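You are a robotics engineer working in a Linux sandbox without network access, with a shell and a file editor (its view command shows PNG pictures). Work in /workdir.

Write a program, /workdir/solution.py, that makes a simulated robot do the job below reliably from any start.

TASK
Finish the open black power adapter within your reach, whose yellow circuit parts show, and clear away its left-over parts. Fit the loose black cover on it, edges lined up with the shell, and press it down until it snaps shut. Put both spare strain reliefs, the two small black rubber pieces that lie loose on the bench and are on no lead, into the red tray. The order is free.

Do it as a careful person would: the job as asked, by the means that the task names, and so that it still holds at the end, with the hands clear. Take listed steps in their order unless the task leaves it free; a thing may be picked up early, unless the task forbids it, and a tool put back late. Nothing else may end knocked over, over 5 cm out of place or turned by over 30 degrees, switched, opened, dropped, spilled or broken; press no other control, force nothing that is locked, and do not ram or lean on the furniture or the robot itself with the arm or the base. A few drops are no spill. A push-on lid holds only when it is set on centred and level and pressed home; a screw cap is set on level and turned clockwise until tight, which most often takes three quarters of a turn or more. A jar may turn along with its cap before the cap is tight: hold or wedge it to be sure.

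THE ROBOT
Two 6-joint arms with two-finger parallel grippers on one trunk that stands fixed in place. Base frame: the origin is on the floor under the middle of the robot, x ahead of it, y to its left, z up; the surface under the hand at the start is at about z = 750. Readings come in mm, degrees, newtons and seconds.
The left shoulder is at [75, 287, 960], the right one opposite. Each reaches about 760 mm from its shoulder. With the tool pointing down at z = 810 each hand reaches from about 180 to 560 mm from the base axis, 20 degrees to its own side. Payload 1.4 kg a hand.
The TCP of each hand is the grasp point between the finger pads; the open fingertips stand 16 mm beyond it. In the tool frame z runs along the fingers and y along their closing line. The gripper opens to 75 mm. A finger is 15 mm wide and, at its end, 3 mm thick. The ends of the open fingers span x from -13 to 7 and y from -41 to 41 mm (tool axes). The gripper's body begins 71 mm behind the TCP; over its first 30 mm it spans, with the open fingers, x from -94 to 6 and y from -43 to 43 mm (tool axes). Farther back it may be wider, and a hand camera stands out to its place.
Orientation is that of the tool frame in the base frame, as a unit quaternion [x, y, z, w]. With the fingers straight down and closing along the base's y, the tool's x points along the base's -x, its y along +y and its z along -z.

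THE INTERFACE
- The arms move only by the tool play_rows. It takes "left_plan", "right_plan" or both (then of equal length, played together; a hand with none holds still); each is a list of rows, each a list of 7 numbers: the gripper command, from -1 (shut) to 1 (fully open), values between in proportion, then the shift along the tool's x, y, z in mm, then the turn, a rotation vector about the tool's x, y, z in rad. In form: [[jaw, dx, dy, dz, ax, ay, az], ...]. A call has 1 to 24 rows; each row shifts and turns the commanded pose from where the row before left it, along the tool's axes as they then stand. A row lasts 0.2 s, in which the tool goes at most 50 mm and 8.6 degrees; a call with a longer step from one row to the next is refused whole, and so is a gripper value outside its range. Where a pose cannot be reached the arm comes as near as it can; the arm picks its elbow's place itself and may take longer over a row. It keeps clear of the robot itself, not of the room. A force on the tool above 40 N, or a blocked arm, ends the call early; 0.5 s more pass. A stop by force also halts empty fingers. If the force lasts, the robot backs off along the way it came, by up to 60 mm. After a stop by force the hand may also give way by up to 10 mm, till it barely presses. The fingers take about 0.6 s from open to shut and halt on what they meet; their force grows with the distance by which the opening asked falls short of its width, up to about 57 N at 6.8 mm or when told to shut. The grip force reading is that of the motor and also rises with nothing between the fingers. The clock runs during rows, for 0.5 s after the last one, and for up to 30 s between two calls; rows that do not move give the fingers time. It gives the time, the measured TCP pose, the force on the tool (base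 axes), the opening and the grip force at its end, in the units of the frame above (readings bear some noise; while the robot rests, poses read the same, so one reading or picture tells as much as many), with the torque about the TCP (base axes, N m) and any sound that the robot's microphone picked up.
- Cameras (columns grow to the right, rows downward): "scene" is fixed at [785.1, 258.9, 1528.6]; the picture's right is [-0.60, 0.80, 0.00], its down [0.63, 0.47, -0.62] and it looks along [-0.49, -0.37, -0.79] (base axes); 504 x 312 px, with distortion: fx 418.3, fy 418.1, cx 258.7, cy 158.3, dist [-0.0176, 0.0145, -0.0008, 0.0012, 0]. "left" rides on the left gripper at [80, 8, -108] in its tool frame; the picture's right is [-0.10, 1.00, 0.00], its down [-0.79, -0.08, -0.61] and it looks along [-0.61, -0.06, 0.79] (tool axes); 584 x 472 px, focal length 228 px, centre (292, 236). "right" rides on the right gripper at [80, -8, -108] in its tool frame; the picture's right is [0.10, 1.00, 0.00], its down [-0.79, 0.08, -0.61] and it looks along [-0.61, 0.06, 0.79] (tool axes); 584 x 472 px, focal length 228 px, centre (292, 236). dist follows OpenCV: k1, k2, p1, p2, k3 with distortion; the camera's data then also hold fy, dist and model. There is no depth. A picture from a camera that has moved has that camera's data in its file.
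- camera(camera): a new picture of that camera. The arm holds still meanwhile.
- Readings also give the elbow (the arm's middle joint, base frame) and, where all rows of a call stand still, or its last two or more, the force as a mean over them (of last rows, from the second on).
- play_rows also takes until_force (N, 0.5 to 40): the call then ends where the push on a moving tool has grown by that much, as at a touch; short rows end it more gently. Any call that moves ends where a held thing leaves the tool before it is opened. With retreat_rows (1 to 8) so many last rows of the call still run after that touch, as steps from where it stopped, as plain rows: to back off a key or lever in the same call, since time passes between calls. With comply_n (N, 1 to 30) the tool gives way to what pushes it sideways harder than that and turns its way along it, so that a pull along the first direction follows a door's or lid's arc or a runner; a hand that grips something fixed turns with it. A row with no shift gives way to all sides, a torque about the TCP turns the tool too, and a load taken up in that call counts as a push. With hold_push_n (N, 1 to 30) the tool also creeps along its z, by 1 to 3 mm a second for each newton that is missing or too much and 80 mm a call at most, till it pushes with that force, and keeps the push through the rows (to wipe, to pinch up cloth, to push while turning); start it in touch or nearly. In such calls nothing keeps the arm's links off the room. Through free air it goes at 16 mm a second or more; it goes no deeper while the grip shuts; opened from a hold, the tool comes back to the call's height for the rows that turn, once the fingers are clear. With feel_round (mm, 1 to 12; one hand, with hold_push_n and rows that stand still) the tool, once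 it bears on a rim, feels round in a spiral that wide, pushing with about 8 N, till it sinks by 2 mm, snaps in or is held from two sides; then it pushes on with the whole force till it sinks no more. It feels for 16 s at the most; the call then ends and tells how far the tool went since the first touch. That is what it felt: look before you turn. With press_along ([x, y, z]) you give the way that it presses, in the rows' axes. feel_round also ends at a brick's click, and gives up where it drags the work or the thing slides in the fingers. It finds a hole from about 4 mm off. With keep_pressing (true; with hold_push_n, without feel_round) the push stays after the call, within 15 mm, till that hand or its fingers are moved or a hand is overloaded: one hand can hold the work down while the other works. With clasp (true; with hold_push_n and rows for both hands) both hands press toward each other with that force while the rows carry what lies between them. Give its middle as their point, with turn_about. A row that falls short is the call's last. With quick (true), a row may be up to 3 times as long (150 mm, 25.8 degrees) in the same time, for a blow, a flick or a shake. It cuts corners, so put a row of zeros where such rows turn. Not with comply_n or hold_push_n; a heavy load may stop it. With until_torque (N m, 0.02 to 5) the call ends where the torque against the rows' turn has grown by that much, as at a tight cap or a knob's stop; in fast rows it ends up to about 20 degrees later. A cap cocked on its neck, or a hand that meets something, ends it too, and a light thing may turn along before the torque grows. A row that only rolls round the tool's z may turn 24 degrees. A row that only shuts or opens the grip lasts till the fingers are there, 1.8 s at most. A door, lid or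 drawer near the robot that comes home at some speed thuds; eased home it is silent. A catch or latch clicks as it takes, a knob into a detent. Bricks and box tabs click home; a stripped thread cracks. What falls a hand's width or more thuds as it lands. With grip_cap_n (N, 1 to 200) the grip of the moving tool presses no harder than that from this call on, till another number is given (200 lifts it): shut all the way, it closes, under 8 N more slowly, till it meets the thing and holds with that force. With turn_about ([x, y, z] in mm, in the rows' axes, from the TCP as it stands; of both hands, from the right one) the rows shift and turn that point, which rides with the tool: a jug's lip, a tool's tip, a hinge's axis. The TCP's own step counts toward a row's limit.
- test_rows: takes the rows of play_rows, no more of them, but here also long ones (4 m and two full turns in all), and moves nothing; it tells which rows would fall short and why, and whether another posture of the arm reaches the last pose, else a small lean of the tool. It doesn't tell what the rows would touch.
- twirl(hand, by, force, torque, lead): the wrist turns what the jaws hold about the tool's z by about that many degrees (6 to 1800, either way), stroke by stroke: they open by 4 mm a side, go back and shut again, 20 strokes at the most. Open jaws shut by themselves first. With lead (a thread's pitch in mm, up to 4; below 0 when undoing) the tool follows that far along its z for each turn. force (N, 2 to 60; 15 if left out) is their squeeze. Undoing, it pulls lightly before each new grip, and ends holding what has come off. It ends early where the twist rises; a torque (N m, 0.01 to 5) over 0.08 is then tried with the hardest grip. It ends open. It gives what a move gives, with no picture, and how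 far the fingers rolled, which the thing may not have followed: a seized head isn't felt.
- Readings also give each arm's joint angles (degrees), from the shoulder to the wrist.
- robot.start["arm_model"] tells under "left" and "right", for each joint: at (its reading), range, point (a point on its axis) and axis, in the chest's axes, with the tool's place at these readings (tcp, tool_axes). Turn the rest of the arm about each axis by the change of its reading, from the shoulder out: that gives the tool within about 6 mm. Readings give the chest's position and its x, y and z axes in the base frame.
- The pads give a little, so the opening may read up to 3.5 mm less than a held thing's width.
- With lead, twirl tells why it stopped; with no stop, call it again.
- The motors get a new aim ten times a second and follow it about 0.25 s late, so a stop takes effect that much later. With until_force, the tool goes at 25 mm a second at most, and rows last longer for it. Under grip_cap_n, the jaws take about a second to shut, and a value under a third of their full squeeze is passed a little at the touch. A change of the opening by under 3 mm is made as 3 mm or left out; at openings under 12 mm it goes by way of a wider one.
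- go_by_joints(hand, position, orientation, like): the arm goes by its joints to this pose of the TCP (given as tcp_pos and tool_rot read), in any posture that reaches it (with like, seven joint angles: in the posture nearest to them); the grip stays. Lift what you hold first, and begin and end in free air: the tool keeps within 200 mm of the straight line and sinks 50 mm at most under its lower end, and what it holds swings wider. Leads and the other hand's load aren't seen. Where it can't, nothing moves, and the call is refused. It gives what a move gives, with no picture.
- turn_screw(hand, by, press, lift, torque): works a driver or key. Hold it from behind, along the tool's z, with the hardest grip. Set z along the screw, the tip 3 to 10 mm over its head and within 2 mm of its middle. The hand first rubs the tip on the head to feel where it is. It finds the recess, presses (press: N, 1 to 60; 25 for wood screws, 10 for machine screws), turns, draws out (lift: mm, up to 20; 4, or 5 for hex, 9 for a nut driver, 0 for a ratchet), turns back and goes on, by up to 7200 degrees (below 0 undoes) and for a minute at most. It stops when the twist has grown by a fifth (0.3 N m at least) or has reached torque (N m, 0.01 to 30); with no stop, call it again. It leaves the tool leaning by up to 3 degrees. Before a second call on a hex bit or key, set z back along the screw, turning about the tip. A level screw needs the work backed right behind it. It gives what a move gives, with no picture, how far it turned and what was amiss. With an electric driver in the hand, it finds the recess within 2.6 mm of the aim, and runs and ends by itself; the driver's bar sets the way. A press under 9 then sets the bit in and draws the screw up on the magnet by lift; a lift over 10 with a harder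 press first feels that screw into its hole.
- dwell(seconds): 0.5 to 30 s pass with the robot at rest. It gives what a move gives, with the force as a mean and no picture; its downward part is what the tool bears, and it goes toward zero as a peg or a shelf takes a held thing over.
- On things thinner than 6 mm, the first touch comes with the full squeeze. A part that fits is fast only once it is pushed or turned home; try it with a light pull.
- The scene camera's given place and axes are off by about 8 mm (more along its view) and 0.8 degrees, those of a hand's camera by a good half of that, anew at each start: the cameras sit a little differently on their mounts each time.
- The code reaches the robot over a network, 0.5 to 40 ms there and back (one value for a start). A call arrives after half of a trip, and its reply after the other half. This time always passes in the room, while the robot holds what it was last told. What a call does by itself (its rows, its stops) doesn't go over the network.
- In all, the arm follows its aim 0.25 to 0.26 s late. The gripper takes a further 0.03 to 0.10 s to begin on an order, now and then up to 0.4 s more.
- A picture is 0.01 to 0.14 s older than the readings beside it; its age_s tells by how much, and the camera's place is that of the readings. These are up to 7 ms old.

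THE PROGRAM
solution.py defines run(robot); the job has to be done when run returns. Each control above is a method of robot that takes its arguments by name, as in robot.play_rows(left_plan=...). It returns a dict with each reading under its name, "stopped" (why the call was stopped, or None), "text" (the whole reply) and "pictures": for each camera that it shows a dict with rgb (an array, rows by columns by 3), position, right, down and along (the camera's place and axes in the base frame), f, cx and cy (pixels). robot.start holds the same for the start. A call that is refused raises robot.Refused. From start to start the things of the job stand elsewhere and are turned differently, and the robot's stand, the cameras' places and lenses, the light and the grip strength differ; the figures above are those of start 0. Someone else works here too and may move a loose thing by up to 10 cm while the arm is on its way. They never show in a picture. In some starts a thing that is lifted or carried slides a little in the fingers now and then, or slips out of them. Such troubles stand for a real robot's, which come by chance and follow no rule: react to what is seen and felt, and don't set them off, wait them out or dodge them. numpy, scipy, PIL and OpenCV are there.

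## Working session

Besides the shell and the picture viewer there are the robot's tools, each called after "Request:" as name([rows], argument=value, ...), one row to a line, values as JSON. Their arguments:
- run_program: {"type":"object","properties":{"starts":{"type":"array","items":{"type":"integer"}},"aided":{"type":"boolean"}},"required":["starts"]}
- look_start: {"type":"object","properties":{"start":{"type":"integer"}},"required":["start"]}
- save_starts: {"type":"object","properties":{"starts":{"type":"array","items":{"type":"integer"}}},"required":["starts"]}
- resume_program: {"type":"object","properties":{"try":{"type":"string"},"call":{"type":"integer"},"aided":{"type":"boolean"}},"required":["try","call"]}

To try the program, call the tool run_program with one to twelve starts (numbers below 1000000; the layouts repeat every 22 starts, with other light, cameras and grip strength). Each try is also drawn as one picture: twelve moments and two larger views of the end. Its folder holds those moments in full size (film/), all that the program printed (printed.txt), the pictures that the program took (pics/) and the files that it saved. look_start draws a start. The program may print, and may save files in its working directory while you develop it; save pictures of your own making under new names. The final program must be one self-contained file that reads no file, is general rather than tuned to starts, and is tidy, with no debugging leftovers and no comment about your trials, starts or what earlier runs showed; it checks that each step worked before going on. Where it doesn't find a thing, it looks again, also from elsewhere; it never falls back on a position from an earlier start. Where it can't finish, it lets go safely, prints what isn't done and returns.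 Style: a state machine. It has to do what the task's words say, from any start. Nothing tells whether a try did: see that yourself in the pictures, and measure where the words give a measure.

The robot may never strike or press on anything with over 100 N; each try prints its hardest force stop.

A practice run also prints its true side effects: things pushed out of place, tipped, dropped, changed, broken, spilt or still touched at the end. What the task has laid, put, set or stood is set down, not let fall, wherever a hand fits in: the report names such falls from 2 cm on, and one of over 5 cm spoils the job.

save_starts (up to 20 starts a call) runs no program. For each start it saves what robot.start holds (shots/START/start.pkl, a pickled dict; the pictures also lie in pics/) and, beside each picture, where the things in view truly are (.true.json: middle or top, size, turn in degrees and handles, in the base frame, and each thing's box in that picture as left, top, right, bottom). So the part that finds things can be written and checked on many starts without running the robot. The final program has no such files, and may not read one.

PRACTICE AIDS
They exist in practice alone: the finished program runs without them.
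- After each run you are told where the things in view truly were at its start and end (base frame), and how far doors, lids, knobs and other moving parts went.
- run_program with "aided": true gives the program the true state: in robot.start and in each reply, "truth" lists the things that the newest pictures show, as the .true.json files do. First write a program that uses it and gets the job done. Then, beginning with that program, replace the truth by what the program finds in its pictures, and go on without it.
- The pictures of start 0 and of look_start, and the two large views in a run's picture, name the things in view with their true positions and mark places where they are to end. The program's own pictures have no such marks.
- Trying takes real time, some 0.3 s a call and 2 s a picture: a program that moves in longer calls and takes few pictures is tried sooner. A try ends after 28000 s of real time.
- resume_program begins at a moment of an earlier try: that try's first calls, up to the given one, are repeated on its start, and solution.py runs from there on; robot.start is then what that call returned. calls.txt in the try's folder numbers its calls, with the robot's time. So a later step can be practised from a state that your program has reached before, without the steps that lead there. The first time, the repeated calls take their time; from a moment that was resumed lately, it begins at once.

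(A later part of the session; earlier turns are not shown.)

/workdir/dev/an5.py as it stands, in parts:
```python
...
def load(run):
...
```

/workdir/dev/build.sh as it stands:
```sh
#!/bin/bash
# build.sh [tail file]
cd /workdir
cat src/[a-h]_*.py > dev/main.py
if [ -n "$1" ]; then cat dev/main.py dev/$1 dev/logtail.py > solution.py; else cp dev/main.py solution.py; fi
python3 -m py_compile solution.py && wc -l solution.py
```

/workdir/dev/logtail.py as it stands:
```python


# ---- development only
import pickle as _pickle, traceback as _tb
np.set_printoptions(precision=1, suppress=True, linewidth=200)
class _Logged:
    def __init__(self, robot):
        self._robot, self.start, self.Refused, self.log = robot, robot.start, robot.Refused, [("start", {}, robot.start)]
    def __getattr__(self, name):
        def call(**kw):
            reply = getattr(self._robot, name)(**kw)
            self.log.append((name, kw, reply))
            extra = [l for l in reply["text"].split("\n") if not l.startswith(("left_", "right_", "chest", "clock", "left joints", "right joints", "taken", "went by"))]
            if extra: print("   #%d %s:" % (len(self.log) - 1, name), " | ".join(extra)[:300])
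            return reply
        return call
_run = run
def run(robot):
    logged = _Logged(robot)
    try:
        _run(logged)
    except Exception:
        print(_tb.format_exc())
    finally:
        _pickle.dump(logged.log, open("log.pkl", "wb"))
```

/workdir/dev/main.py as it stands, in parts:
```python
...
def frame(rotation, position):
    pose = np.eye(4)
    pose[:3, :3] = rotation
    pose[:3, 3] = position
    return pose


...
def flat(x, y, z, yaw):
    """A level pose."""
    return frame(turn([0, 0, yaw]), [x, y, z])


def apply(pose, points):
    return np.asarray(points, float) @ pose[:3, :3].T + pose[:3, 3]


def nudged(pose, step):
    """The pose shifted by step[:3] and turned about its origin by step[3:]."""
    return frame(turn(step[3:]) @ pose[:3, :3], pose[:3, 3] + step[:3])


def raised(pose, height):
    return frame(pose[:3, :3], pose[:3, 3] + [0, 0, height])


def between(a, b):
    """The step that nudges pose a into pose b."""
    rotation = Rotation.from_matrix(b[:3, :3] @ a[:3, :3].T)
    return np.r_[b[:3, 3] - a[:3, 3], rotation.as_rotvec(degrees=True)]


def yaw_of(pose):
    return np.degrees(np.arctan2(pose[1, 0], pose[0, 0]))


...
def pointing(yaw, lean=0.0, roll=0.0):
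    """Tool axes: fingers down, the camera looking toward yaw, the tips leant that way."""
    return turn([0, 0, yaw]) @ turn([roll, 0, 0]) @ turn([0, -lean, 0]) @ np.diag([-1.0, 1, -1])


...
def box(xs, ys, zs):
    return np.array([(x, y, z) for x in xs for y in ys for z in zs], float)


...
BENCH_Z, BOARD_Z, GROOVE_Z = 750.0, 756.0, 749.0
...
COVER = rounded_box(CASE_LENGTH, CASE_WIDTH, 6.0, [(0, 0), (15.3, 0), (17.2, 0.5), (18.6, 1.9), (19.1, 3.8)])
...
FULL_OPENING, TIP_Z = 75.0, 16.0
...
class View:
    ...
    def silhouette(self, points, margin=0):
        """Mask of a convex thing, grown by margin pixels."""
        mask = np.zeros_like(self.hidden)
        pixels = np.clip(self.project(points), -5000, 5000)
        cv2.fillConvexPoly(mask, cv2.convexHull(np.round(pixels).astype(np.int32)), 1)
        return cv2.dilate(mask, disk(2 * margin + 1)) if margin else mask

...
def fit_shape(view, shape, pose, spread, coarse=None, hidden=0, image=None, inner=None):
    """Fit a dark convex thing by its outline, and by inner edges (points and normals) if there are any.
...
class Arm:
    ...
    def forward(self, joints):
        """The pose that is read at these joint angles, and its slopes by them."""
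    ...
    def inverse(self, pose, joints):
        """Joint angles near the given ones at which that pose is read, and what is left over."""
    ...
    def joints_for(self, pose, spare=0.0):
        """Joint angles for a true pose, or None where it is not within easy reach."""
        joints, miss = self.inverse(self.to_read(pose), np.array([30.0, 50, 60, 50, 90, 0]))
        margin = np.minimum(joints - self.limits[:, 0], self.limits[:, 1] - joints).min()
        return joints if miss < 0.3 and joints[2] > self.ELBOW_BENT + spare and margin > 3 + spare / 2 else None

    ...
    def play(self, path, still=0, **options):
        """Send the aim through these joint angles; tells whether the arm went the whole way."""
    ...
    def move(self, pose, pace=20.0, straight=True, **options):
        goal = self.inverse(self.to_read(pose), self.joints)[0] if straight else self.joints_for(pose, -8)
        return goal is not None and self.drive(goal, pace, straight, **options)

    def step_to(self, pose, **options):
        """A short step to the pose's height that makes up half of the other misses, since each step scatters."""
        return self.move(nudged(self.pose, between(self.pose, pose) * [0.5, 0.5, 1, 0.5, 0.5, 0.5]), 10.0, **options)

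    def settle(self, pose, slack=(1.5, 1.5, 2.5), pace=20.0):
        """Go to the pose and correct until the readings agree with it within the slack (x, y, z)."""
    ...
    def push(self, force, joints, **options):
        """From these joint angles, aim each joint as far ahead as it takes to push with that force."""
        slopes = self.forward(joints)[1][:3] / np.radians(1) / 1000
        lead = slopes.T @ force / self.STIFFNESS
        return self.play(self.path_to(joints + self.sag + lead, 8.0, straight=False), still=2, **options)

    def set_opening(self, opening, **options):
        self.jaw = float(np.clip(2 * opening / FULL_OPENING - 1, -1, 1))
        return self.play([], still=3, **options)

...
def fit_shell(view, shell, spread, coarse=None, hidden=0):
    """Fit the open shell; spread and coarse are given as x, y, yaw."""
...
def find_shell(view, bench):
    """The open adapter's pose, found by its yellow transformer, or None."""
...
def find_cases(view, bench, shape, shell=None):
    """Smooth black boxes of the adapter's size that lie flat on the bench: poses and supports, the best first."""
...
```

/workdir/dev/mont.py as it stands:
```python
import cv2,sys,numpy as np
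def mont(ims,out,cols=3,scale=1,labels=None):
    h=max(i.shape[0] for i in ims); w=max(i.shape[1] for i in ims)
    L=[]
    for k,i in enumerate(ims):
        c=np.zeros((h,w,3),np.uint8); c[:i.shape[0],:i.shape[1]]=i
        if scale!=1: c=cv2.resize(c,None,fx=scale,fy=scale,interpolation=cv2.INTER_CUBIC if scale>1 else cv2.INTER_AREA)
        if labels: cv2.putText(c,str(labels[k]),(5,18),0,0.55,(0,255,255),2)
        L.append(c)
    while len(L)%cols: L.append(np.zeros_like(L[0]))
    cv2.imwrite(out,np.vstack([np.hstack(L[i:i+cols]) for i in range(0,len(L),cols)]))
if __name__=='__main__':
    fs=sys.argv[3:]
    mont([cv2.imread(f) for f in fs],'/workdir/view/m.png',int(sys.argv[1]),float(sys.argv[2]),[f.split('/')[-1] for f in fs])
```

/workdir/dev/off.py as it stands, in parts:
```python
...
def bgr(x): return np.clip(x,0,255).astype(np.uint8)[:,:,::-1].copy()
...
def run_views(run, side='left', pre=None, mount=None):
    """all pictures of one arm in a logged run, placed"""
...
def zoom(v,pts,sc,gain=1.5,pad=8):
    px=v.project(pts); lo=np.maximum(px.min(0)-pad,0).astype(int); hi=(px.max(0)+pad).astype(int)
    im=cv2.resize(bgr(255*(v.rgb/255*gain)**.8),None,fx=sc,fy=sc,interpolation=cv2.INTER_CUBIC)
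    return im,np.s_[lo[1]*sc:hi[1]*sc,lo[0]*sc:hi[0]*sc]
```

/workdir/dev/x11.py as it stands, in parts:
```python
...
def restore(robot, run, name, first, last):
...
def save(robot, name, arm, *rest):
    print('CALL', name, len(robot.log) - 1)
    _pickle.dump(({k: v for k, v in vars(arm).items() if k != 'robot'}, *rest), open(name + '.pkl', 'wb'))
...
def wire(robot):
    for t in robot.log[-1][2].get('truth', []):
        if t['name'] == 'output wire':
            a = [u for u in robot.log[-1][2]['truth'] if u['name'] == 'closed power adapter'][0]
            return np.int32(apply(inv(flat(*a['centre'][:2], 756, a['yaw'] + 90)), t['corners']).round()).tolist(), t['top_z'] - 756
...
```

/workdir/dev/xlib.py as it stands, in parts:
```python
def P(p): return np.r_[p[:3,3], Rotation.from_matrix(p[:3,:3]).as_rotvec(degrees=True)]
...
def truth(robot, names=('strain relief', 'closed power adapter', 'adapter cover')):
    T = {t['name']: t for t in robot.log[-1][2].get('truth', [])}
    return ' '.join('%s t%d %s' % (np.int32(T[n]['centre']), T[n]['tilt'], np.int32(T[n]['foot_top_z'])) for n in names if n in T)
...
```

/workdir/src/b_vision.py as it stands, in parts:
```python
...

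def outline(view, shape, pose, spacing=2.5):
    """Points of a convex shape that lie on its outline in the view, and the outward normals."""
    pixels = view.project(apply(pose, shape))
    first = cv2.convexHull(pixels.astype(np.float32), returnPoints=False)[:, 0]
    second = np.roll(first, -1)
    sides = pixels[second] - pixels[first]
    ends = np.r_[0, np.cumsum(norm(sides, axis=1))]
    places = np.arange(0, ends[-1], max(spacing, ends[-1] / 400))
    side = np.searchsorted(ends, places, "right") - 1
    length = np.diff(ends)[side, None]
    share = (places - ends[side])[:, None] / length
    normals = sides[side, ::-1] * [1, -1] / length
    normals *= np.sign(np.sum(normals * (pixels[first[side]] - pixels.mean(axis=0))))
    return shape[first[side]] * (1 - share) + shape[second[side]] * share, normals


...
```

Request:
resume_program(try="022_start3", call=18)

```text
start 3: the program ran to its end; ended at 82 s after 80 calls; force stops 0; side effects: none; picture: runs/027_start3/film.png
truly, at the start (base frame, mm): closed power adapter middle [489.0, 14.0, 772.0], turned -133.0 degrees; spare strain relief middle [322.0, -55.0, 754.0], turned -36.0 degrees; red reject tray middle [559.0, -168.0, 775.0], turned -123.0 degrees; spare strain relief middle [404.0, -131.0, 760.0], turned -50.0 degrees; white rag middle [220.0, -131.0, 762.0], its own corners [[306.0, -111.0, 760.0], [252.0, -137.0, 753.0], [191.0, -226.0, 758.0], [138.0, -41.0, 742.0]], 49% lying open; output lead middle [420.0, 99.0, 756.0]; strain relief middle [435.0, 41.0, 773.0], turned -133.0 degrees; white rag middle [366.0, -364.0, 764.0], its own corners [[446.0, -328.0, 755.0], [387.0, -353.0, 751.0], [265.0, -423.0, 753.0], [365.0, -242.0, 751.0]], 40% lying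 open; coiled lead middle [471.0, 180.0, 755.0], turned 47.0 degrees; plug lead middle [496.0, 226.0, 752.0]; adapter cover middle [559.0, 78.0, 765.0], turned -135.0 degrees; barrel plug middle [547.0, 260.0, 755.0], turned -135.0 degrees
truly, at the end (base frame, mm): closed power adapter middle [489.0, 14.0, 772.0], turned -133.0 degrees; spare strain relief middle [322.0, -55.0, 754.0], turned -36.0 degrees; red reject tray middle [559.0, -168.0, 775.0], turned -123.0 degrees; spare strain relief middle [404.0, -131.0, 760.0], turned -50.0 degrees; output wire middle [446.0, 24.0, 773.0]; strain relief middle [435.0, 41.0, 773.0], turned -133.0 degrees; output lead middle [420.0, 99.0, 756.0]; adapter cover middle [559.0, 78.0, 765.0], turned -135.0 degrees; coiled lead middle [471.0, 180.0, 755.0], turned 47.0 degrees; plug lead middle [496.0, 226.0, 752.0]; white rag middle [220.0, -131.0, 762.0], its own corners [[306.0, -111.0, 760.0], [252.0, -137.0, 753.0], [191.0, -226.0, 758.0], [138.0, -41.0, 742.0]], 49% lying open; barrel plug middle [547.0, 260.0, 755.0], turned -135.0 degrees; white rag middle [366.0, -364.0, 764.0], its own corners [[446.0, -328.0, 755.0], [387.0, -353.0, 751.0], [265.0, -423.0, 753.0], [365.0, -242.0, 751.0]], 40% lying open; aluminium profile middle [707.0, -240.0, 770.0], turned -133.0 degrees
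40 [44.3 45.2 45.1 44.9 43.5 43.3 42.9 42.3 42.1 40.3] 
     [-41.3   5.6  40.3] [-0.1  0.1 -0.4] [-0.  -0.3 -0.1] [-0.2 -0.3  0. ]
44 [39.8 38.8 38.9 38.6 38.8 39.3 39.7 39.8 41.9 42.1 44. ] 
     [-43.8   5.9  44. ] [-0.4 -0.2  0.2] [ 0.3 -0.2  1.2] [ 0.4 -0.5  0.2]
40 [45.6 45.6 45.4 45.3 45.1 45.  44.9 44.8 44.  42.7 42.7 42.2 41.5 40.2] 
     [-41.    5.6  40.2] [-0.7  0.1 -0.2] [ 0.1 -0.4  0.1] [ 0.3 -0.3  0.2]
42 [40.4 40.5 41.3 41.7] 
     [-41.3   5.   41.7] [ 0.1 -0.1  0.1] [-0.3  0.3 -0.2] [ 0.1 -0.1  0.1]
39 [41.7 42.6 42.7 42.6 42.4 41.3 41.4 41.4 41.2 39.9 39. ] 
     [-38.5   5.6  39. ] [-0.1  0.3  0.4] [-0.1 -0.6 -0.1] [ 0.1 -0.   0.1]
43 [39.4 39.6 39.7 40.2 41.6 42.8] 
     [-38.1   6.7  42.8] [ 0.2 -0.5  0.2] [0.1 0.4 0.2] [ 0.   0.1 -0.1]
41 [43.1 43.1 43.1 42.7 42.7 42.7 42.3 40.9] 
     [-36.7   6.6  40.9] [ 0.1 -0.1  0.2] [0.1 0.4 0.1] [ 0.1 -0.4  0.1]
```

```bash
cd /workdir/dev; cat xlib.py - > x11.py <<'EOF'
def creep(arm, pose, slack):
    for k in range(30):
        miss = between(arm.pose, pose)
        if np.all(abs(miss[:3]) < slack):
            arm.play([arm.joints])
            if np.all(abs(between(arm.pose, pose)[:3]) < slack): return k
        else:
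            step = np.clip(0.7 * miss, -1, 1) * [1, 1, 1, .2, .2, .2]
            if abs(miss[2]) > slack[2]: step[2] = np.sign(miss[2])
            arm.play([arm.inverse(nudged(arm.forward(arm.aim)[0], step), arm.aim)[0]])
def run(robot):
    np.set_printoptions(precision=1)
    arm, shell, cover, lean = restore(robot, '022_start3', 'low', 18, 18)
    at = lambda h, y=4: shell @ frame(pointing(0, lean), [-42, y, h]) @ frame(np.eye(3), [-6, 0, -16])
    def look(t=''):
        nonlocal shell
        v = arm.look(); sh, s = fit_shell(v, shell, [2, 4, 1], [1, 4, 0]); print(t, 'shell', between(shell, sh)[[0, 1, 5]], round(s, 2), 'tip', apply(inv(sh) @ arm.pose, [6, -arm.opening / 2, 16]), wire(robot))
        if s > .4: shell = sh
    arm.play([arm.joints]); look()
    print(creep(arm, at(20.3), [1.5, 1, .4])); look()
    save(robot, 'low', arm, shell, cover, lean)
    for w in (58, 52, 46):
        arm.set_opening(w, grip_cap_n=10); print(arm.opening); look()
        arm.set_opening(75); look()
    arm.move(raised(arm.pose, 30)); look()
    save(robot, 'end', arm, shell, cover, lean)
EOF
./build.sh x11.py
```

```text
853 solution.py
```

Request:
resume_program(try="022_start3", call=18, aided=true)

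```text
start 3: the program ran to its end; ended at 32 s after 26 calls; force stops 0; side effects: none; picture: runs/028_start3/film.png
truly, at the start (base frame, mm): closed power adapter middle [489.0, 14.0, 772.0], turned -133.0 degrees; spare strain relief middle [322.0, -55.0, 754.0], turned -36.0 degrees; red reject tray middle [559.0, -168.0, 775.0], turned -123.0 degrees; spare strain relief middle [404.0, -131.0, 760.0], turned -50.0 degrees; white rag middle [220.0, -131.0, 762.0], its own corners [[306.0, -111.0, 760.0], [252.0, -137.0, 753.0], [191.0, -226.0, 758.0], [138.0, -41.0, 742.0]], 49% lying open; output lead middle [420.0, 99.0, 756.0]; strain relief middle [435.0, 41.0, 773.0], turned -133.0 degrees; white rag middle [366.0, -364.0, 764.0], its own corners [[446.0, -328.0, 755.0], [387.0, -353.0, 751.0], [265.0, -423.0, 753.0], [365.0, -242.0, 751.0]], 40% lying open; coiled lead middle [471.0, 180.0, 755.0], turned 47.0 degrees; plug lead middle [496.0, 226.0, 752.0]; adapter cover middle [559.0, 78.0, 765.0], turned -135.0 degrees; barrel plug middle [547.0, 260.0, 755.0], turned -135.0 degrees
truly, at the end (base frame, mm): closed power adapter middle [485.0, 12.0, 772.0], turned -130.0 degrees; spare strain relief middle [322.0, -55.0, 754.0], turned -36.0 degrees; red reject tray middle [559.0, -168.0, 775.0], turned -123.0 degrees; spare strain relief middle [404.0, -131.0, 760.0], turned -50.0 degrees; strain relief middle [430.0, 37.0, 774.0], turned -135.0 degrees; output wire middle [442.0, 21.0, 772.0]; output lead middle [419.0, 97.0, 756.0]; adapter cover middle [559.0, 78.0, 765.0], turned -135.0 degrees; coiled lead middle [471.0, 180.0, 755.0], turned 47.0 degrees; plug lead middle [496.0, 226.0, 752.0]; white rag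 middle [220.0, -131.0, 762.0], its own corners [[306.0, -111.0, 760.0], [252.0, -137.0, 753.0], [191.0, -226.0, 758.0], [138.0, -41.0, 742.0]], 49% lying open; barrel plug middle [547.0, 260.0, 755.0], turned -135.0 degrees; white rag middle [366.0, -364.0, 764.0], its own corners [[446.0, -328.0, 755.0], [387.0, -353.0, 751.0], [265.0, -423.0, 753.0], [365.0, -242.0, 751.0]], 40% lying open; aluminium profile middle [707.0, -240.0, 770.0], turned -133.0 degrees
 shell [-0.  -0.6 -0. ] 0.9 tip [-42.1 -33.5  18.6] ([[-33, -25, 19], [-31, -15, 9], [-48, -16, 17], [-39, -28, 22]], 22.0)
8
 shell [0.  0.1 0. ] 0.94 tip [-41.8 -33.3  19.5] ([[-33, -25, 19], [-31, -15, 9], [-48, -16, 17], [-39, -28, 22]], 22.0)
CALL low 12
57.2
 shell [ 0.4  3.  -1.6] 0.86 tip [-41.6 -29.   19.6] ([[-34, -25, 19], [-31, -15, 9], [-48, -16, 17], [-40, -28, 21]], 22.0)
 shell [-0.  -0.  -0.3] 1.0 tip [-41.1 -38.   19.5] ([[-34, -25, 19], [-31, -15, 9], [-48, -16, 17], [-40, -28, 21]], 22.0)
   #17 play_rows: stopped in row 3 (left hand): the held thing left the tool; the commanded pose is now the measured one
51.0
 shell [ 0.1 -0.2 -0.3] 1.0 tip [-41.8 -26.   19.8] ([[-34, -21, 21], [-31, -14, 9], [-48, -16, 17], [-40, -25, 22]], 23.0)
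 shell [-0.  -0.4 -0.2] 1.0 tip [-41.2 -38.1  19.8] ([[-34, -24, 20], [-31, -14, 9], [-48, -16, 17], [-41, -27, 21]], 22.0)
45.6
 shell [ 0.2 -2.3  0.2] 1.0 tip [-42.2 -20.5  19.8] ([[-31, -15, 12], [-31, -14, 9], [-48, -15, 17], [-48, -15, 17]], 24.0)
 shell [-1.9 -8.6  0.2] 0.52 tip [-40.  -25.8  19.9] ([[-33, -21, 18], [-31, -14, 9], [-48, -17, 18], [-41, -25, 20]], 22.0)
 shell [-0.3 -0.5 -0.1] 0.47 tip [-40.7 -25.7  48. ] ([[-33, -23, 17], [-31, -14, 9], [-48, -17, 18], [-42, -26, 19]], 21.0)
CALL end 26
```

```bash
cd /workdir/dev; cat > t12.py <<'EOF'
from off import *
import sys
run=sys.argv[1]
B,W=run_views(run,pre=('022_start3',18))
V,shell,*_=pickle.load(open('../runs/022_start3/low.pkl','rb'))
ims=[];lab=[]
for v in W:
    if v.call<=18: continue
    im,s=zoom(v,apply(shell,box((-62,-15),(-45,45),(10,25))),4); ims.append(im[s]); lab.append('%d w%.0f'%(v.call,v.opening))
mont(ims,'../view/m.png',3,1,lab)
EOF
python3 t12.py 028_start3
```

```text
(no output)
```

View /workdir/view/m.png

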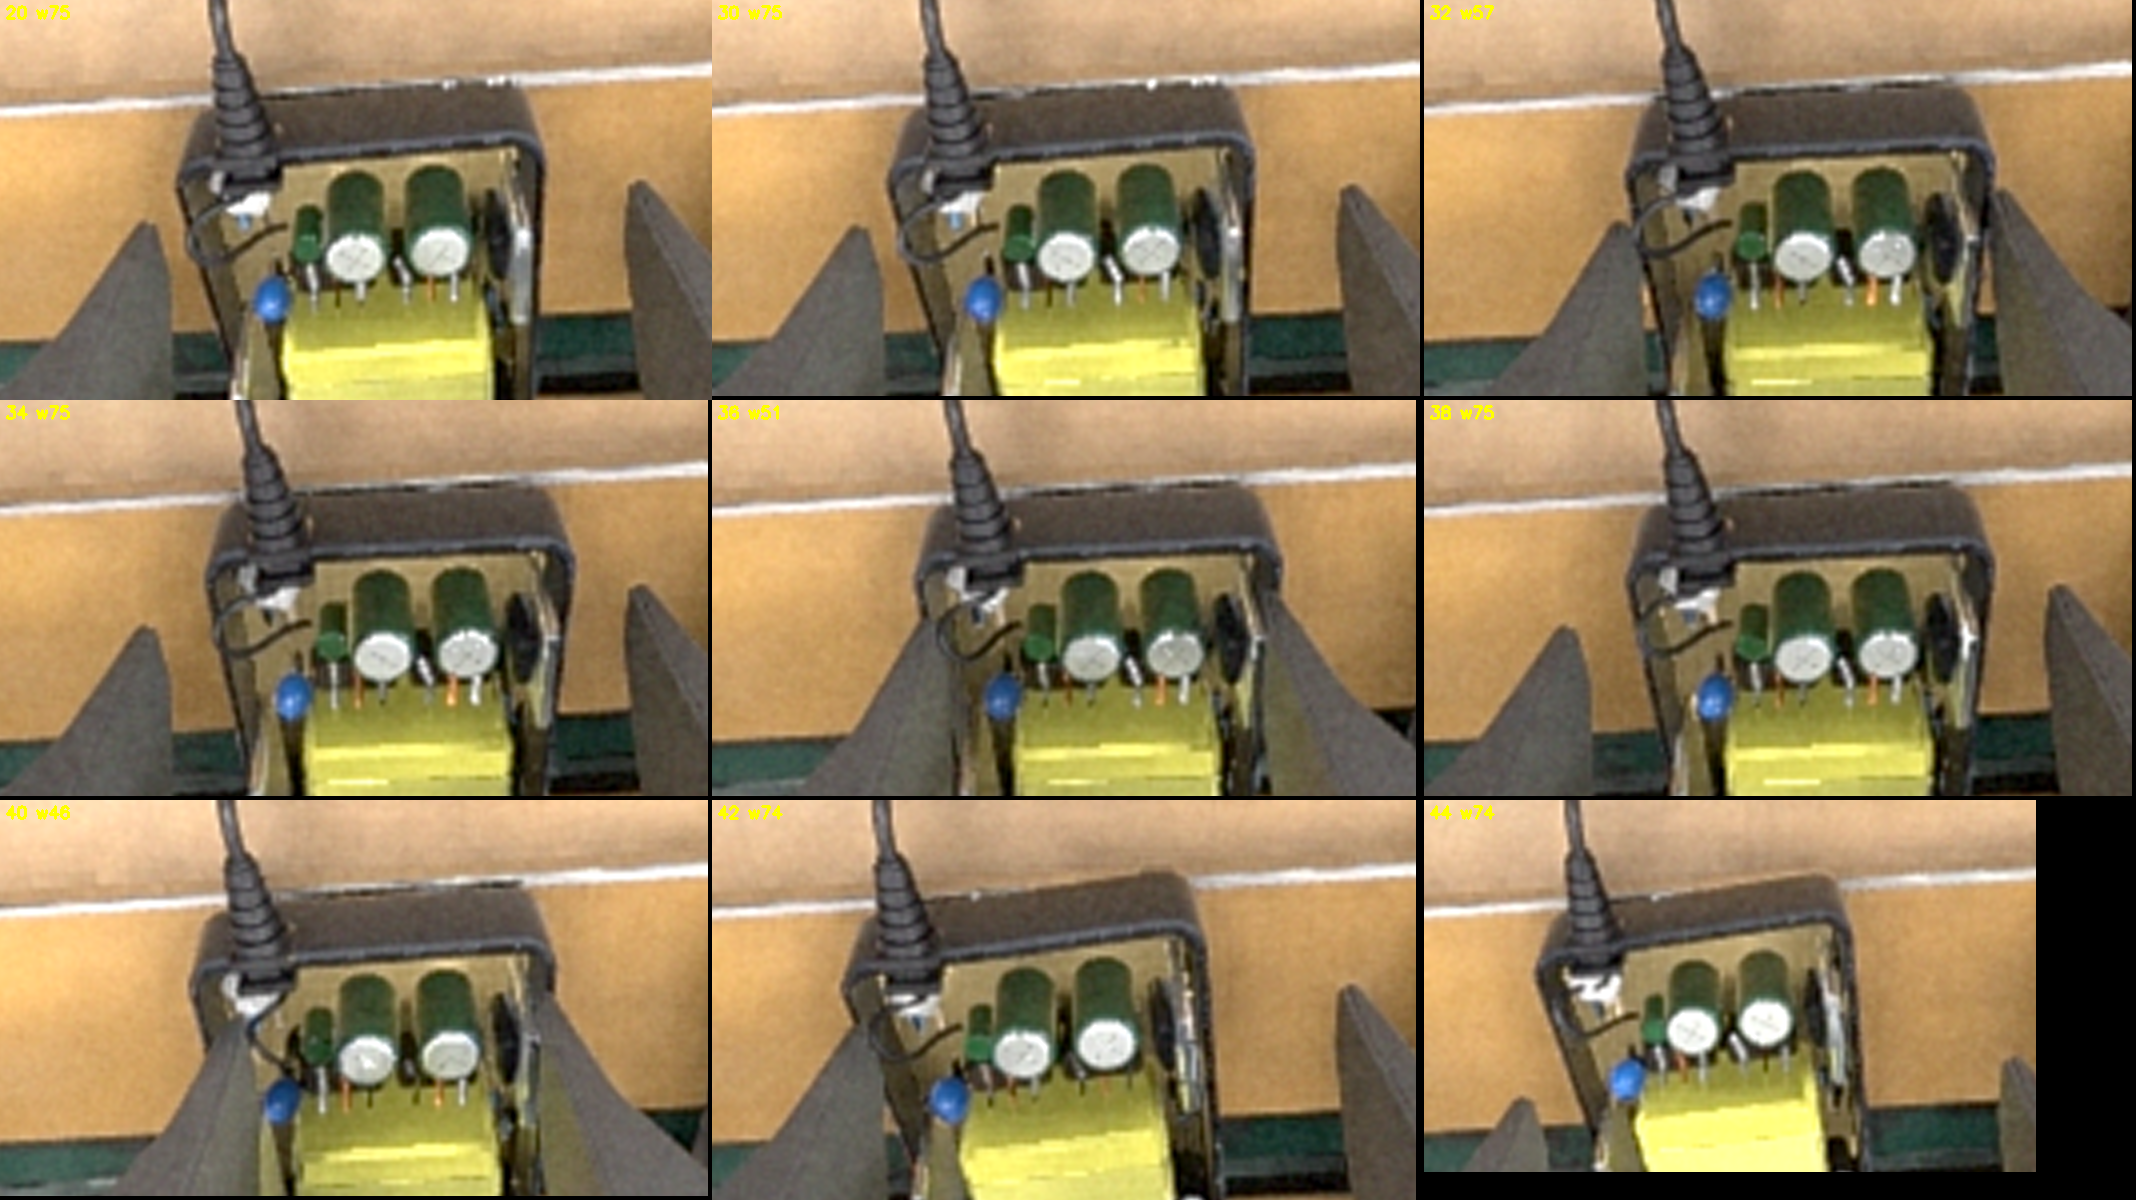

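```bash
cd /workdir/dev; tail -3 ../runs/028_start3/calls.txt; cat xlib.py - > x12.py <<'EOF'
def creep(arm, pose, slack):
    for k in range(30):
        miss = between(arm.pose, pose)
        if np.all(abs(miss[:3]) < slack):
            arm.play([arm.joints])
            if np.all(abs(between(arm.pose, pose)[:3]) < slack): return k
        else:
            step = np.clip(0.7 * miss, -1, 1) * [1, 1, 1, .2, .2, .2]
            if abs(miss[2]) > slack[2]: step[2] = np.sign(miss[2])
            arm.play([arm.inverse(nudged(arm.forward(arm.aim)[0], step), arm.aim)[0]])
PAD = np.array([-3.0, 0, 10])
def cover_hold(lean, forward=0.0):
    axes = pointing(0, lean)
    low = (axes @ [6, 0, TIP_Z])[2]
    return frame(axes, [forward - (axes @ PAD)[0], 0, 4.5 - low])
def run(robot):
    arm, shell, cover, lean = restore(robot, '028_start3', 'end', 26, 26)
    arm.move(frame(pointing(0, 20), [-60, 50, 900]), 30)
    v = arm.look()
    shell, s1 = find_shell(v, np.eye(4)); cover, s2 = find_cases(v, np.eye(4), COVER, shell)[0]
    print('shell', P(shell), s1, 'cover', P(cover), s2, wire(robot))
    for lean in range(10, 50, 3):
        hold = cover_hold(lean)
        if all(arm.joints_for(p @ hold, 15) is not None for p in (cover, raised(shell, 17), raised(shell, 60))): break
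    print('lean', lean)
    for h in (50, 25):
        arm.settle(raised(cover @ hold, h))
        v = arm.look()
        c, s2 = fit_shape(v, COVER, cover, [5, 5, 1, .5, .5, 3], [3, 5, 0, 0, 0, 2])
        arm.error[1] -= c[1, 3] - cover[1, 3]
        cover = flat(c[0, 3], cover[1, 3], BOARD_Z, yaw_of(c))
    arm.move(raised(cover @ hold, 10), 8)
    for h in (6, 3, 0): arm.step_to(raised(cover @ hold, h))
    arm.set_opening(0, grip_cap_n=40)
    v = arm.look(); c, s2 = fit_shape(v, COVER, cover, [5, 5, 1, .5, .5, 3]); print('grip', arm.opening, between(c @ hold, arm.pose))
    held = inv(arm.pose) @ c
    arm.move(raised(arm.pose, 45), 10)
    def look(spread, coarse=None):
        nonlocal held, shell
        v = arm.look(); c, s2 = fit_shape(v, COVER, arm.pose @ held, [2, 1, 2, .5, 3, .5]); slip = P(inv(arm.pose @ held) @ c); held = inv(arm.pose) @ c
        sh, s1 = fit_shell(v, shell, spread, coarse, hidden=v.silhouette(apply(c, COVER), 3))
        print('  look slip', slip[[0, 2, 4]], '%.2f' % s2, 'shell', between(shell, sh)[[0, 1, 5]], '%.2f' % s1, 'rel', P(inv(sh) @ c), wire(robot))
        if s1 > 0.4: shell = sh
    look([.5, 4, .3], [0, 5, 0])
    arm.move(raised(shell, 52) @ inv(held), 15)
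    arm.move(raised(shell, 42) @ inv(held), 10)
    look([1, 4, .5], [0, 4, 0])
    print(creep(arm, raised(shell, 37) @ inv(held), [.7, .5, 2]))
    look([1, 2, .5])
    save(robot, 'above', arm, held, shell)
    for k in range(40):
        miss = between(arm.pose, raised(shell, 18) @ inv(held))
        step = np.clip(0.7 * miss, -1, 1) * [1, 1, 1, .2, .2, .2]
        arm.play([arm.inverse(nudged(arm.forward(arm.aim)[0], step), arm.aim)[0]]); print(P(inv(shell) @ arm.pose @ held), arm.force[2])
        if k in (12, 20): look([.5, 2, .3])
        if arm.force[2] > 3.5: break
    look([.5, 2, .3])
    save(robot, 'touch', arm, held, shell)
    q = arm.joints.copy(); arm.sag[:] = 0
    for n in (10, 20, 28):
        arm.push([0, 0, -n], q); print(n, P(inv(shell) @ arm.pose @ held), arm.force, truth(robot))
    arm.push([0, 0, -2], q); arm.set_opening(75); arm.move(raised(arm.pose, 50)); arm.look(); print(truth(robot))
EOF
./build.sh x12.py
```

```text
42 30.8 s camera
43 31.8 s play_rows
44 31.8 s camera
889 solution.py
```

Request:
resume_program(try="028_start3", call=44, aided=true)

```text
start 3: the program ran to its end; ended at 86 s after 61 calls; force stops 0; side effects: none; picture: runs/029_start3/film.png
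truly, at the start (base frame, mm): closed power adapter middle [489.0, 14.0, 772.0], turned -133.0 degrees; spare strain relief middle [322.0, -55.0, 754.0], turned -36.0 degrees; red reject tray middle [559.0, -168.0, 775.0], turned -123.0 degrees; spare strain relief middle [404.0, -131.0, 760.0], turned -50.0 degrees; white rag middle [220.0, -131.0, 762.0], its own corners [[306.0, -111.0, 760.0], [252.0, -137.0, 753.0], [191.0, -226.0, 758.0], [138.0, -41.0, 742.0]], 49% lying open; output lead middle [420.0, 99.0, 756.0]; strain relief middle [435.0, 41.0, 773.0], turned -133.0 degrees; white rag middle [366.0, -364.0, 764.0], its own corners [[446.0, -328.0, 755.0], [387.0, -353.0, 751.0], [265.0, -423.0, 753.0], [365.0, -242.0, 751.0]], 40% lying open; coiled lead middle [471.0, 180.0, 755.0], turned 47.0 degrees; plug lead middle [496.0, 226.0, 752.0]; adapter cover middle [559.0, 78.0, 765.0], turned -135.0 degrees; barrel plug middle [547.0, 260.0, 755.0], turned -135.0 degrees
truly, at the end (base frame, mm): closed power adapter middle [485.0, 12.0, 772.0], turned -130.0 degrees; spare strain relief middle [322.0, -55.0, 754.0], turned -36.0 degrees; red reject tray middle [559.0, -168.0, 775.0], turned -123.0 degrees; spare strain relief middle [404.0, -131.0, 760.0], turned -50.0 degrees; adapter cover middle [485.0, 10.0, 789.0], turned -130.0 degrees; strain relief middle [430.0, 37.0, 774.0], turned -133.0 degrees; output lead middle [419.0, 97.0, 757.0]; coiled lead middle [471.0, 180.0, 755.0], turned 47.0 degrees; plug lead middle [496.0, 226.0, 752.0]; white rag middle [220.0, -131.0, 762.0], its own corners [[306.0, -111.0, 760.0], [252.0, -137.0, 753.0], [191.0, -226.0, 758.0], [138.0, -41.0, 742.0]], 49% lying open; barrel plug middle [547.0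, 260.0, 755.0], turned -135.0 degrees; white rag middle [366.0, -364.0, 764.0], its own corners [[446.0, -328.0, 755.0], [387.0, -353.0, 751.0], [265.0, -423.0, 753.0], [365.0, -242.0, 751.0]], 40% lying open; aluminium profile middle [707.0, -240.0, 770.0], turned -133.0 degrees
shell [-17.3   0.9 756.    0.    0.    5.4] 0.8382352941176471 cover [-12.  102.1 756.1  -0.1  -0.1  -0. ] 0.865546218487395 ([[-33, -23, 17], [-31, -14, 9], [-48, -17, 18], [-42, -26, 19]], 21.0)
lean 16
grip 57.5 [-1.7  0.1 -3.  -0.2  0.4  0. ]
  look slip [-0.   0.1 -0.1] 0.86 shell [ 0.  1. -0.] 0.64 rel [15.6 98.5 44.6 -0.1 -0.3 -5.4] ([[-33, -23, 17], [-31, -14, 9], [-48, -17, 18], [-42, -26, 19]], 21.0)
  look slip [-0.  -0.1 -0. ] 0.66 shell [-0.1 -3.4 -0. ] 1.00 rel [-0.5  4.6 42.8  0.5 -0.5  0.4] ([[-33, -23, 17], [-31, -14, 9], [-48, -17, 18], [-42, -26, 19]], 21.0)
7
  look slip [ 0.  -0.  -0.3] 0.61 shell [ 0.  -0.4  0. ] 1.00 rel [ 0.3  0.9 37.   0.5 -0.3  0.3] ([[-33, -23, 17], [-31, -14, 9], [-48, -17, 18], [-42, -26, 19]], 21.0)
CALL above 30
[ 0.3  0.8 37.   0.5 -0.3  0.3] 0.4
[ 0.5  0.5 37.   0.5 -0.3  0.3] 1.6
[ 0.8  0.9 37.1  0.5 -0.4  0.3] 0.4
[-0.3  0.5 34.9  0.5 -0.3  0.3] 0.5
[-0.3 -0.2 34.7  0.2 -0.3  0.2] 1.5
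[-0.3 -0.1 34.6  0.2 -0.3  0.2] 0.4
[-0.3  0.4 34.3  0.2 -0.3  0.3] 1.3
[-0.2 -0.1 34.3  0.2 -0.3  0.3] 0.3
[-0.   0.  33.3  0.2 -0.3  0.2] 0.1
[-0.5 -0.4 30.   0.   0.2  0.1] 0.2
[ 2.2 -0.5 30.1  0.1 -0.2  0.1] 1.1
[ 1.5  0.2 28.2  0.1 -0.1  0.1] 0.5
[-0.8 -0.2 24.7  0.1  0.1  0.1] 0.2
  look slip [0.  0.  0.4] 0.60 shell [0. 0. 0.] 0.00 rel [-1.  -0.1 24.4  0.2  0.6  0.1] None
[-0.6 -0.2 24.1  0.2  0.5  0.1] 1.5
[-0.6  0.1 24.   0.2  0.5  0. ] 0.7
[-0.5 -0.  23.7  0.2  0.5  0. ] 0.9
[-0.3  0.1 23.7  0.2  0.4  0. ] 0.3
[ 0.4  1.1 23.6  0.2  0.3  0.1] 1.1
[ 2.5 -0.3 24.  -0.  -0.2  0.1] 0.9
[ 2.5  0.1 23.   0.  -0.3  0.1] 2.8
[ 2.4  0.  22.8  0.1 -0.4  0.1] 3.6
  look slip [-0.1 -0.  -0.1] 0.63 shell [ 0.1  1.1 -0. ] 0.82 rel [ 2.2 -1.  23.4  0.1 -0.6  0.1] None
  look slip [-0.  0. -0.] 0.62 shell [ 0.   0.1 -0. ] 0.80 rel [ 2.1 -1.1 23.5  0.2 -0.5  0.1] None
CALL touch 54
10 [ 0.9 -1.9 21.2  0.3 -0.4 -0.2] [-5.4 -0.8  7.5] [430  37 773] t0 [769 778] [485  12 772] t0 [756 789] [486  10 788] t1 [778 799]
20 [-1.  -2.1 18.3  0.2  0.2 -0.1] [ 0.6  0.  18.3] [430  37 773] t2 [768 779] [485  12 772] t0 [756 788] [486  10 788] t1 [778 799]
28 [-4.2 -2.2 14.6  0.2  1.1 -0.1] [-0.1  0.2 26. ] [430  37 773] t4 [768 779] [485  12 772] t0 [756 788] [486   9 788] t1 [777 799]
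[430  37 774] t1 [769 779] [485  12 772] t0 [756 788] [485  10 789] t1 [778 799]
```

```bash
cd /workdir/dev; cat > t13.py <<'EOF'
from off import *
import sys
run=sys.argv[1]
L=pickle.load(open(f'../runs/{run}/log.pkl','rb'))
ims=[];lab=[]
for i,(n,k,r) in enumerate(L):
    if n=='camera' and i>int(sys.argv[2]):
        im=r['pictures']['left']['rgb'].astype(np.float32)
        im=cv2.resize(bgr(255*(im/255*1.3)**.8),None,fx=3,fy=3,interpolation=cv2.INTER_CUBIC)
        ims.append(im[3*90:3*290,3*170:3*400]); lab.append(i)
mont(ims[:6],'../view/m.png',3,1,lab)
EOF
python3 t13.py 029_start3 20
```

```text
(no output)
```

View /workdir/view/m.png

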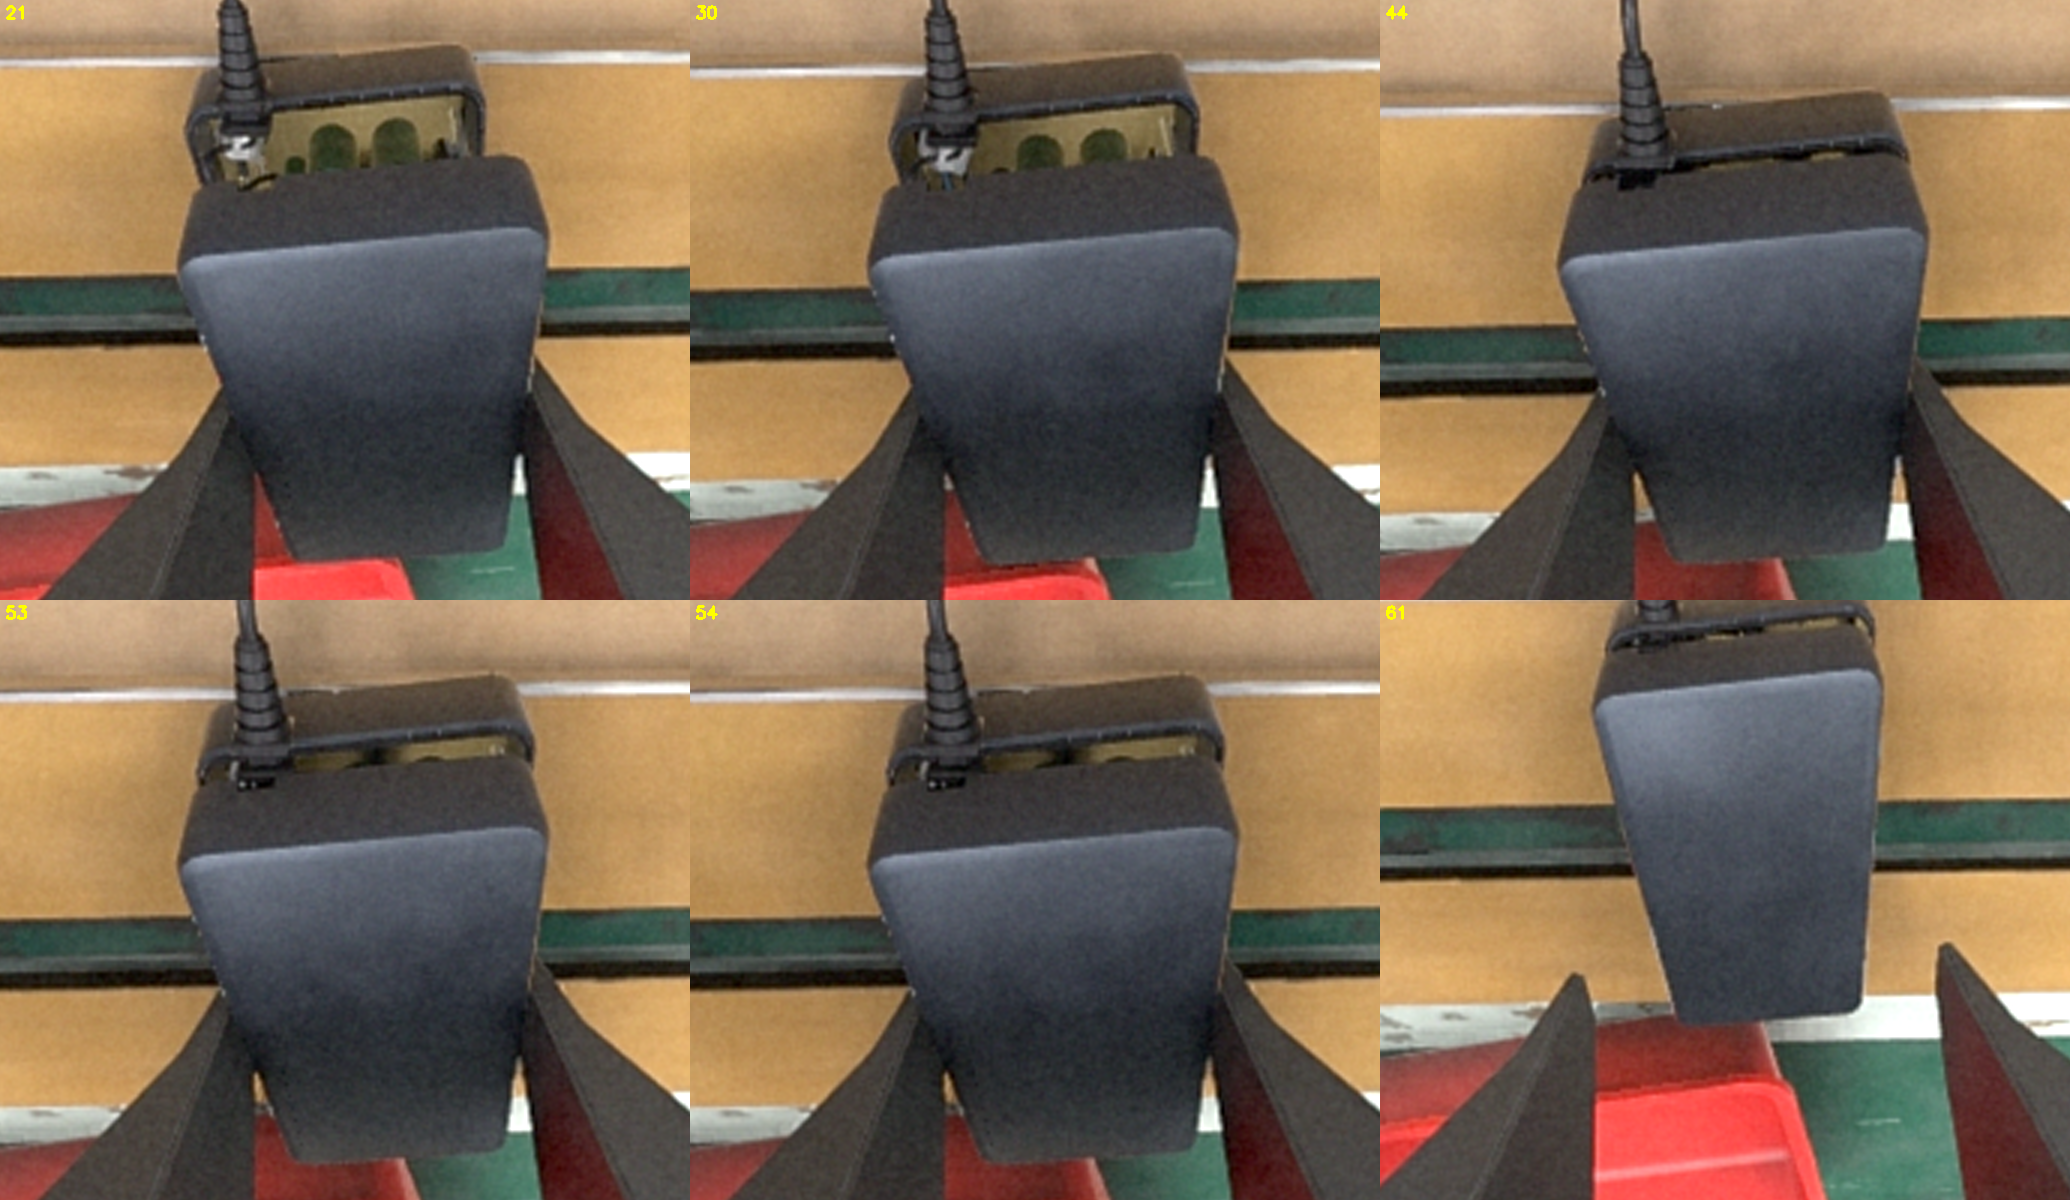

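```bash
cd /workdir; python3 - <<'EOF'
import re
p='src/b_vision.py'; s=open(p).read()
s=s.replace("def outline(view, shape, pose, spacing=2.5):","def outline(view, shape, pose, spacing=1.5):")
open(p,'w').write(s)
EOF
cd dev; cat >> xlib.py <<'EOF'
def creep(arm, pose, slack):
    for k in range(30):
        miss = between(arm.pose, pose)
        if np.all(abs(miss[:3]) < slack):
            arm.play([arm.joints])
            if np.all(abs(between(arm.pose, pose)[:3]) < slack): return k
        else:
            step = np.clip(0.7 * miss, -1, 1) * [1, 1, 1, .2, .2, .2]
            step[:3] = np.where(abs(miss[:3]) > slack, np.sign(miss[:3]) * np.maximum(abs(step[:3]), [.5, .4, 1]), step[:3])
            arm.play([arm.inverse(nudged(arm.forward(arm.aim)[0], step), arm.aim)[0]])
PAD = np.array([-3.0, 0, 10])
def cover_hold(lean, forward=0.0):
    axes = pointing(0, lean)
    low = (axes @ [6, 0, TIP_Z])[2]
    return frame(axes, [forward - (axes @ PAD)[0], 0, 4.5 - low])
EOF
cat xlib.py - > x13.py <<'EOF'
def run(robot):
    arm, held, shell = restore(robot, '029_start3', 'above', 30, 30)
    def look(spread, coarse=None):
        nonlocal held, shell
        v = arm.look(); c, s2 = fit_shape(v, COVER, arm.pose @ held, [2, 1, 2, .5, 3, .5]); slip = P(inv(arm.pose @ held) @ c); held = inv(arm.pose) @ c
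        sh, s1 = fit_shell(v, shell, spread, coarse, hidden=v.silhouette(apply(c, COVER), 2))
        print('  look slip', slip[[0, 2, 4]], '%.2f' % s2, 'shell', between(shell, sh)[[0, 1, 5]], '%.2f' % s1, 'rel', P(inv(sh) @ c))
        if s1 > 0.4: shell = sh
    for k in range(3):
        print(creep(arm, shell @ flat(-.25, 0, 26, 0) @ inv(held), [.4, .4, 1])); look([.1, 2, .1])
    save(robot, 'low', arm, held, shell)
    c = arm.pose @ held
    arm.set_opening(70); print(truth(robot))
    v = arm.look(); c, s2 = fit_shape(v, COVER, raised(shell, 20), [2, 2, 3, 2, 3, 1]); print('free', P(inv(shell) @ c), s2, truth(robot))
    arm.move(raised(arm.pose, 35), 10); arm.set_opening(0)
    at = lambda h: shell @ frame(pointing(0, 9), [0, 0, h]) @ frame(np.eye(3), [-6, 0, -16])
    arm.move(at(60)); arm.settle(at(48)); arm.look()
    for k in range(30):
        miss = between(arm.pose, at(30)); step = np.clip(0.7 * miss, -1.5, 1.5) * [1, 1, 1, .2, .2, .2]
        arm.play([arm.inverse(nudged(arm.forward(arm.aim)[0], step), arm.aim)[0]])
        if arm.force[2] > 3.5: break
    print('touch', apply(inv(shell) @ arm.pose, [6, 0, 16]))
    q = arm.joints.copy(); arm.sag[:] = 0
    for n in (10, 20, 28):
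        arm.push([0, 0, -n], q); print(n, apply(inv(shell) @ arm.pose, [6, 0, 16]), arm.force, truth(robot))
    arm.push([0, 0, 0], q); arm.move(raised(arm.pose, 50)); arm.set_opening(75); v = arm.look(); print(truth(robot))
    c, s2 = fit_shape(v, COVER, raised(shell, 20), [2, 2, 3, 2, 3, 1]); print('free', P(inv(shell) @ c), s2)
EOF
./build.sh x13.py
```

```text
869 solution.py
```

Request:
resume_program(try="029_start3", call=74, aided=true)

```text
start 3: the program ran to its end; ended at 131 s after 87 calls; force stops 0; side effects: none; picture: runs/030_start3/film.png
truly, at the start (base frame, mm): closed power adapter middle [489.0, 14.0, 772.0], turned -133.0 degrees; spare strain relief middle [322.0, -55.0, 754.0], turned -36.0 degrees; red reject tray middle [559.0, -168.0, 775.0], turned -123.0 degrees; spare strain relief middle [404.0, -131.0, 760.0], turned -50.0 degrees; white rag middle [220.0, -131.0, 762.0], its own corners [[306.0, -111.0, 760.0], [252.0, -137.0, 753.0], [191.0, -226.0, 758.0], [138.0, -41.0, 742.0]], 49% lying open; output lead middle [420.0, 99.0, 756.0]; strain relief middle [435.0, 41.0, 773.0], turned -133.0 degrees; white rag middle [366.0, -364.0, 764.0], its own corners [[446.0, -328.0, 755.0], [387.0, -353.0, 751.0], [265.0, -423.0, 753.0], [365.0, -242.0, 751.0]], 40% lying open; coiled lead middle [471.0, 180.0, 755.0], turned 47.0 degrees; plug lead middle [496.0, 226.0, 752.0]; adapter cover middle [559.0, 78.0, 765.0], turned -135.0 degrees; barrel plug middle [547.0, 260.0, 755.0], turned -135.0 degrees
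truly, at the end (base frame, mm): closed power adapter middle [485.0, 12.0, 772.0], turned -130.0 degrees; spare strain relief middle [322.0, -55.0, 754.0], turned -36.0 degrees; red reject tray middle [559.0, -168.0, 775.0], turned -123.0 degrees; spare strain relief middle [404.0, -131.0, 760.0], turned -50.0 degrees; adapter cover middle [485.0, 12.0, 784.0], turned -130.0 degrees; strain relief middle [430.0, 37.0, 774.0], turned -135.0 degrees; output lead middle [419.0, 97.0, 756.0]; coiled lead middle [471.0, 180.0, 755.0], turned 47.0 degrees; plug lead middle [496.0, 226.0, 752.0]; white rag middle [220.0, -131.0, 762.0], its own corners [[306.0, -111.0, 760.0], [252.0, -137.0, 753.0], [191.0, -226.0, 758.0], [138.0, -41.0, 742.0]], 49% lying open; barrel plug middle [547.0, 260.0, 755.0], turned -135.0 degrees; white rag middle [366.0, -364.0, 764.0], its own corners [[446.0, -328.0, 755.0], [387.0, -353.0, 751.0], [265.0, -423.0, 753.0], [365.0, -242.0, 751.0]], 40% lying open; aluminium profile middle [707.0, -240.0, 770.0], turned -133.0 degrees
None
  look slip [0.1 0.  0.3] 0.63 shell [-0.   0.7 -0. ] 1.00 rel [-1.5 -1.2 24.5  0.2  0.7 -0.1]
7
  look slip [-0.1 -0.1 -0.1] 0.75 shell [-0.  1. -0.] 0.98 rel [-0.1 -0.9 26.   0.2  0.3 -0. ]
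15
  look slip [-0.   0.   0.1] 0.75 shell [ 0.   0.4 -0. ] 0.98 rel [-0.2 -0.7 25.8  0.2  0.4  0. ]
CALL low 57
[430  37 773] t1 [769 778] [485  12 772] t0 [756 788] [485  12 787] t4 [774 801]
free [-0.2 -0.3 22.1 -2.4 -2.7 -0.2] 0.6644518272425249 [430  37 773] t1 [769 778] [485  12 772] t0 [756 788] [485  12 787] t4 [774 801]
touch [ 1.1  0.5 40.9]
10 [-0.   0.9 38.3] [-11.4  -3.3   7.8] [430  37 773] t4 [768 778] [485  12 772] t0 [756 788] [484  12 787] t4 [774 800]
   #82 play_rows: heard: snap
20 [-0.1 -0.8 32.5] [ 3.3  0.6 17.1] [430  37 773] t1 [769 778] [485  12 772] t0 [756 788] [485  12 784] t0 [774 793]
28 [-1.9 -0.5 29.2] [ 2.3  0.3 24.7] [430  37 774] t1 [769 778] [485  12 772] t0 [756 788] [485  12 784] t0 [774 793]
[430  37 774] t1 [769 778] [485  12 772] t0 [756 788] [485  12 784] t0 [774 793]
free [-0.4  0.4 18.4  0.2 -0.1 -0.2] 0.6953125
```

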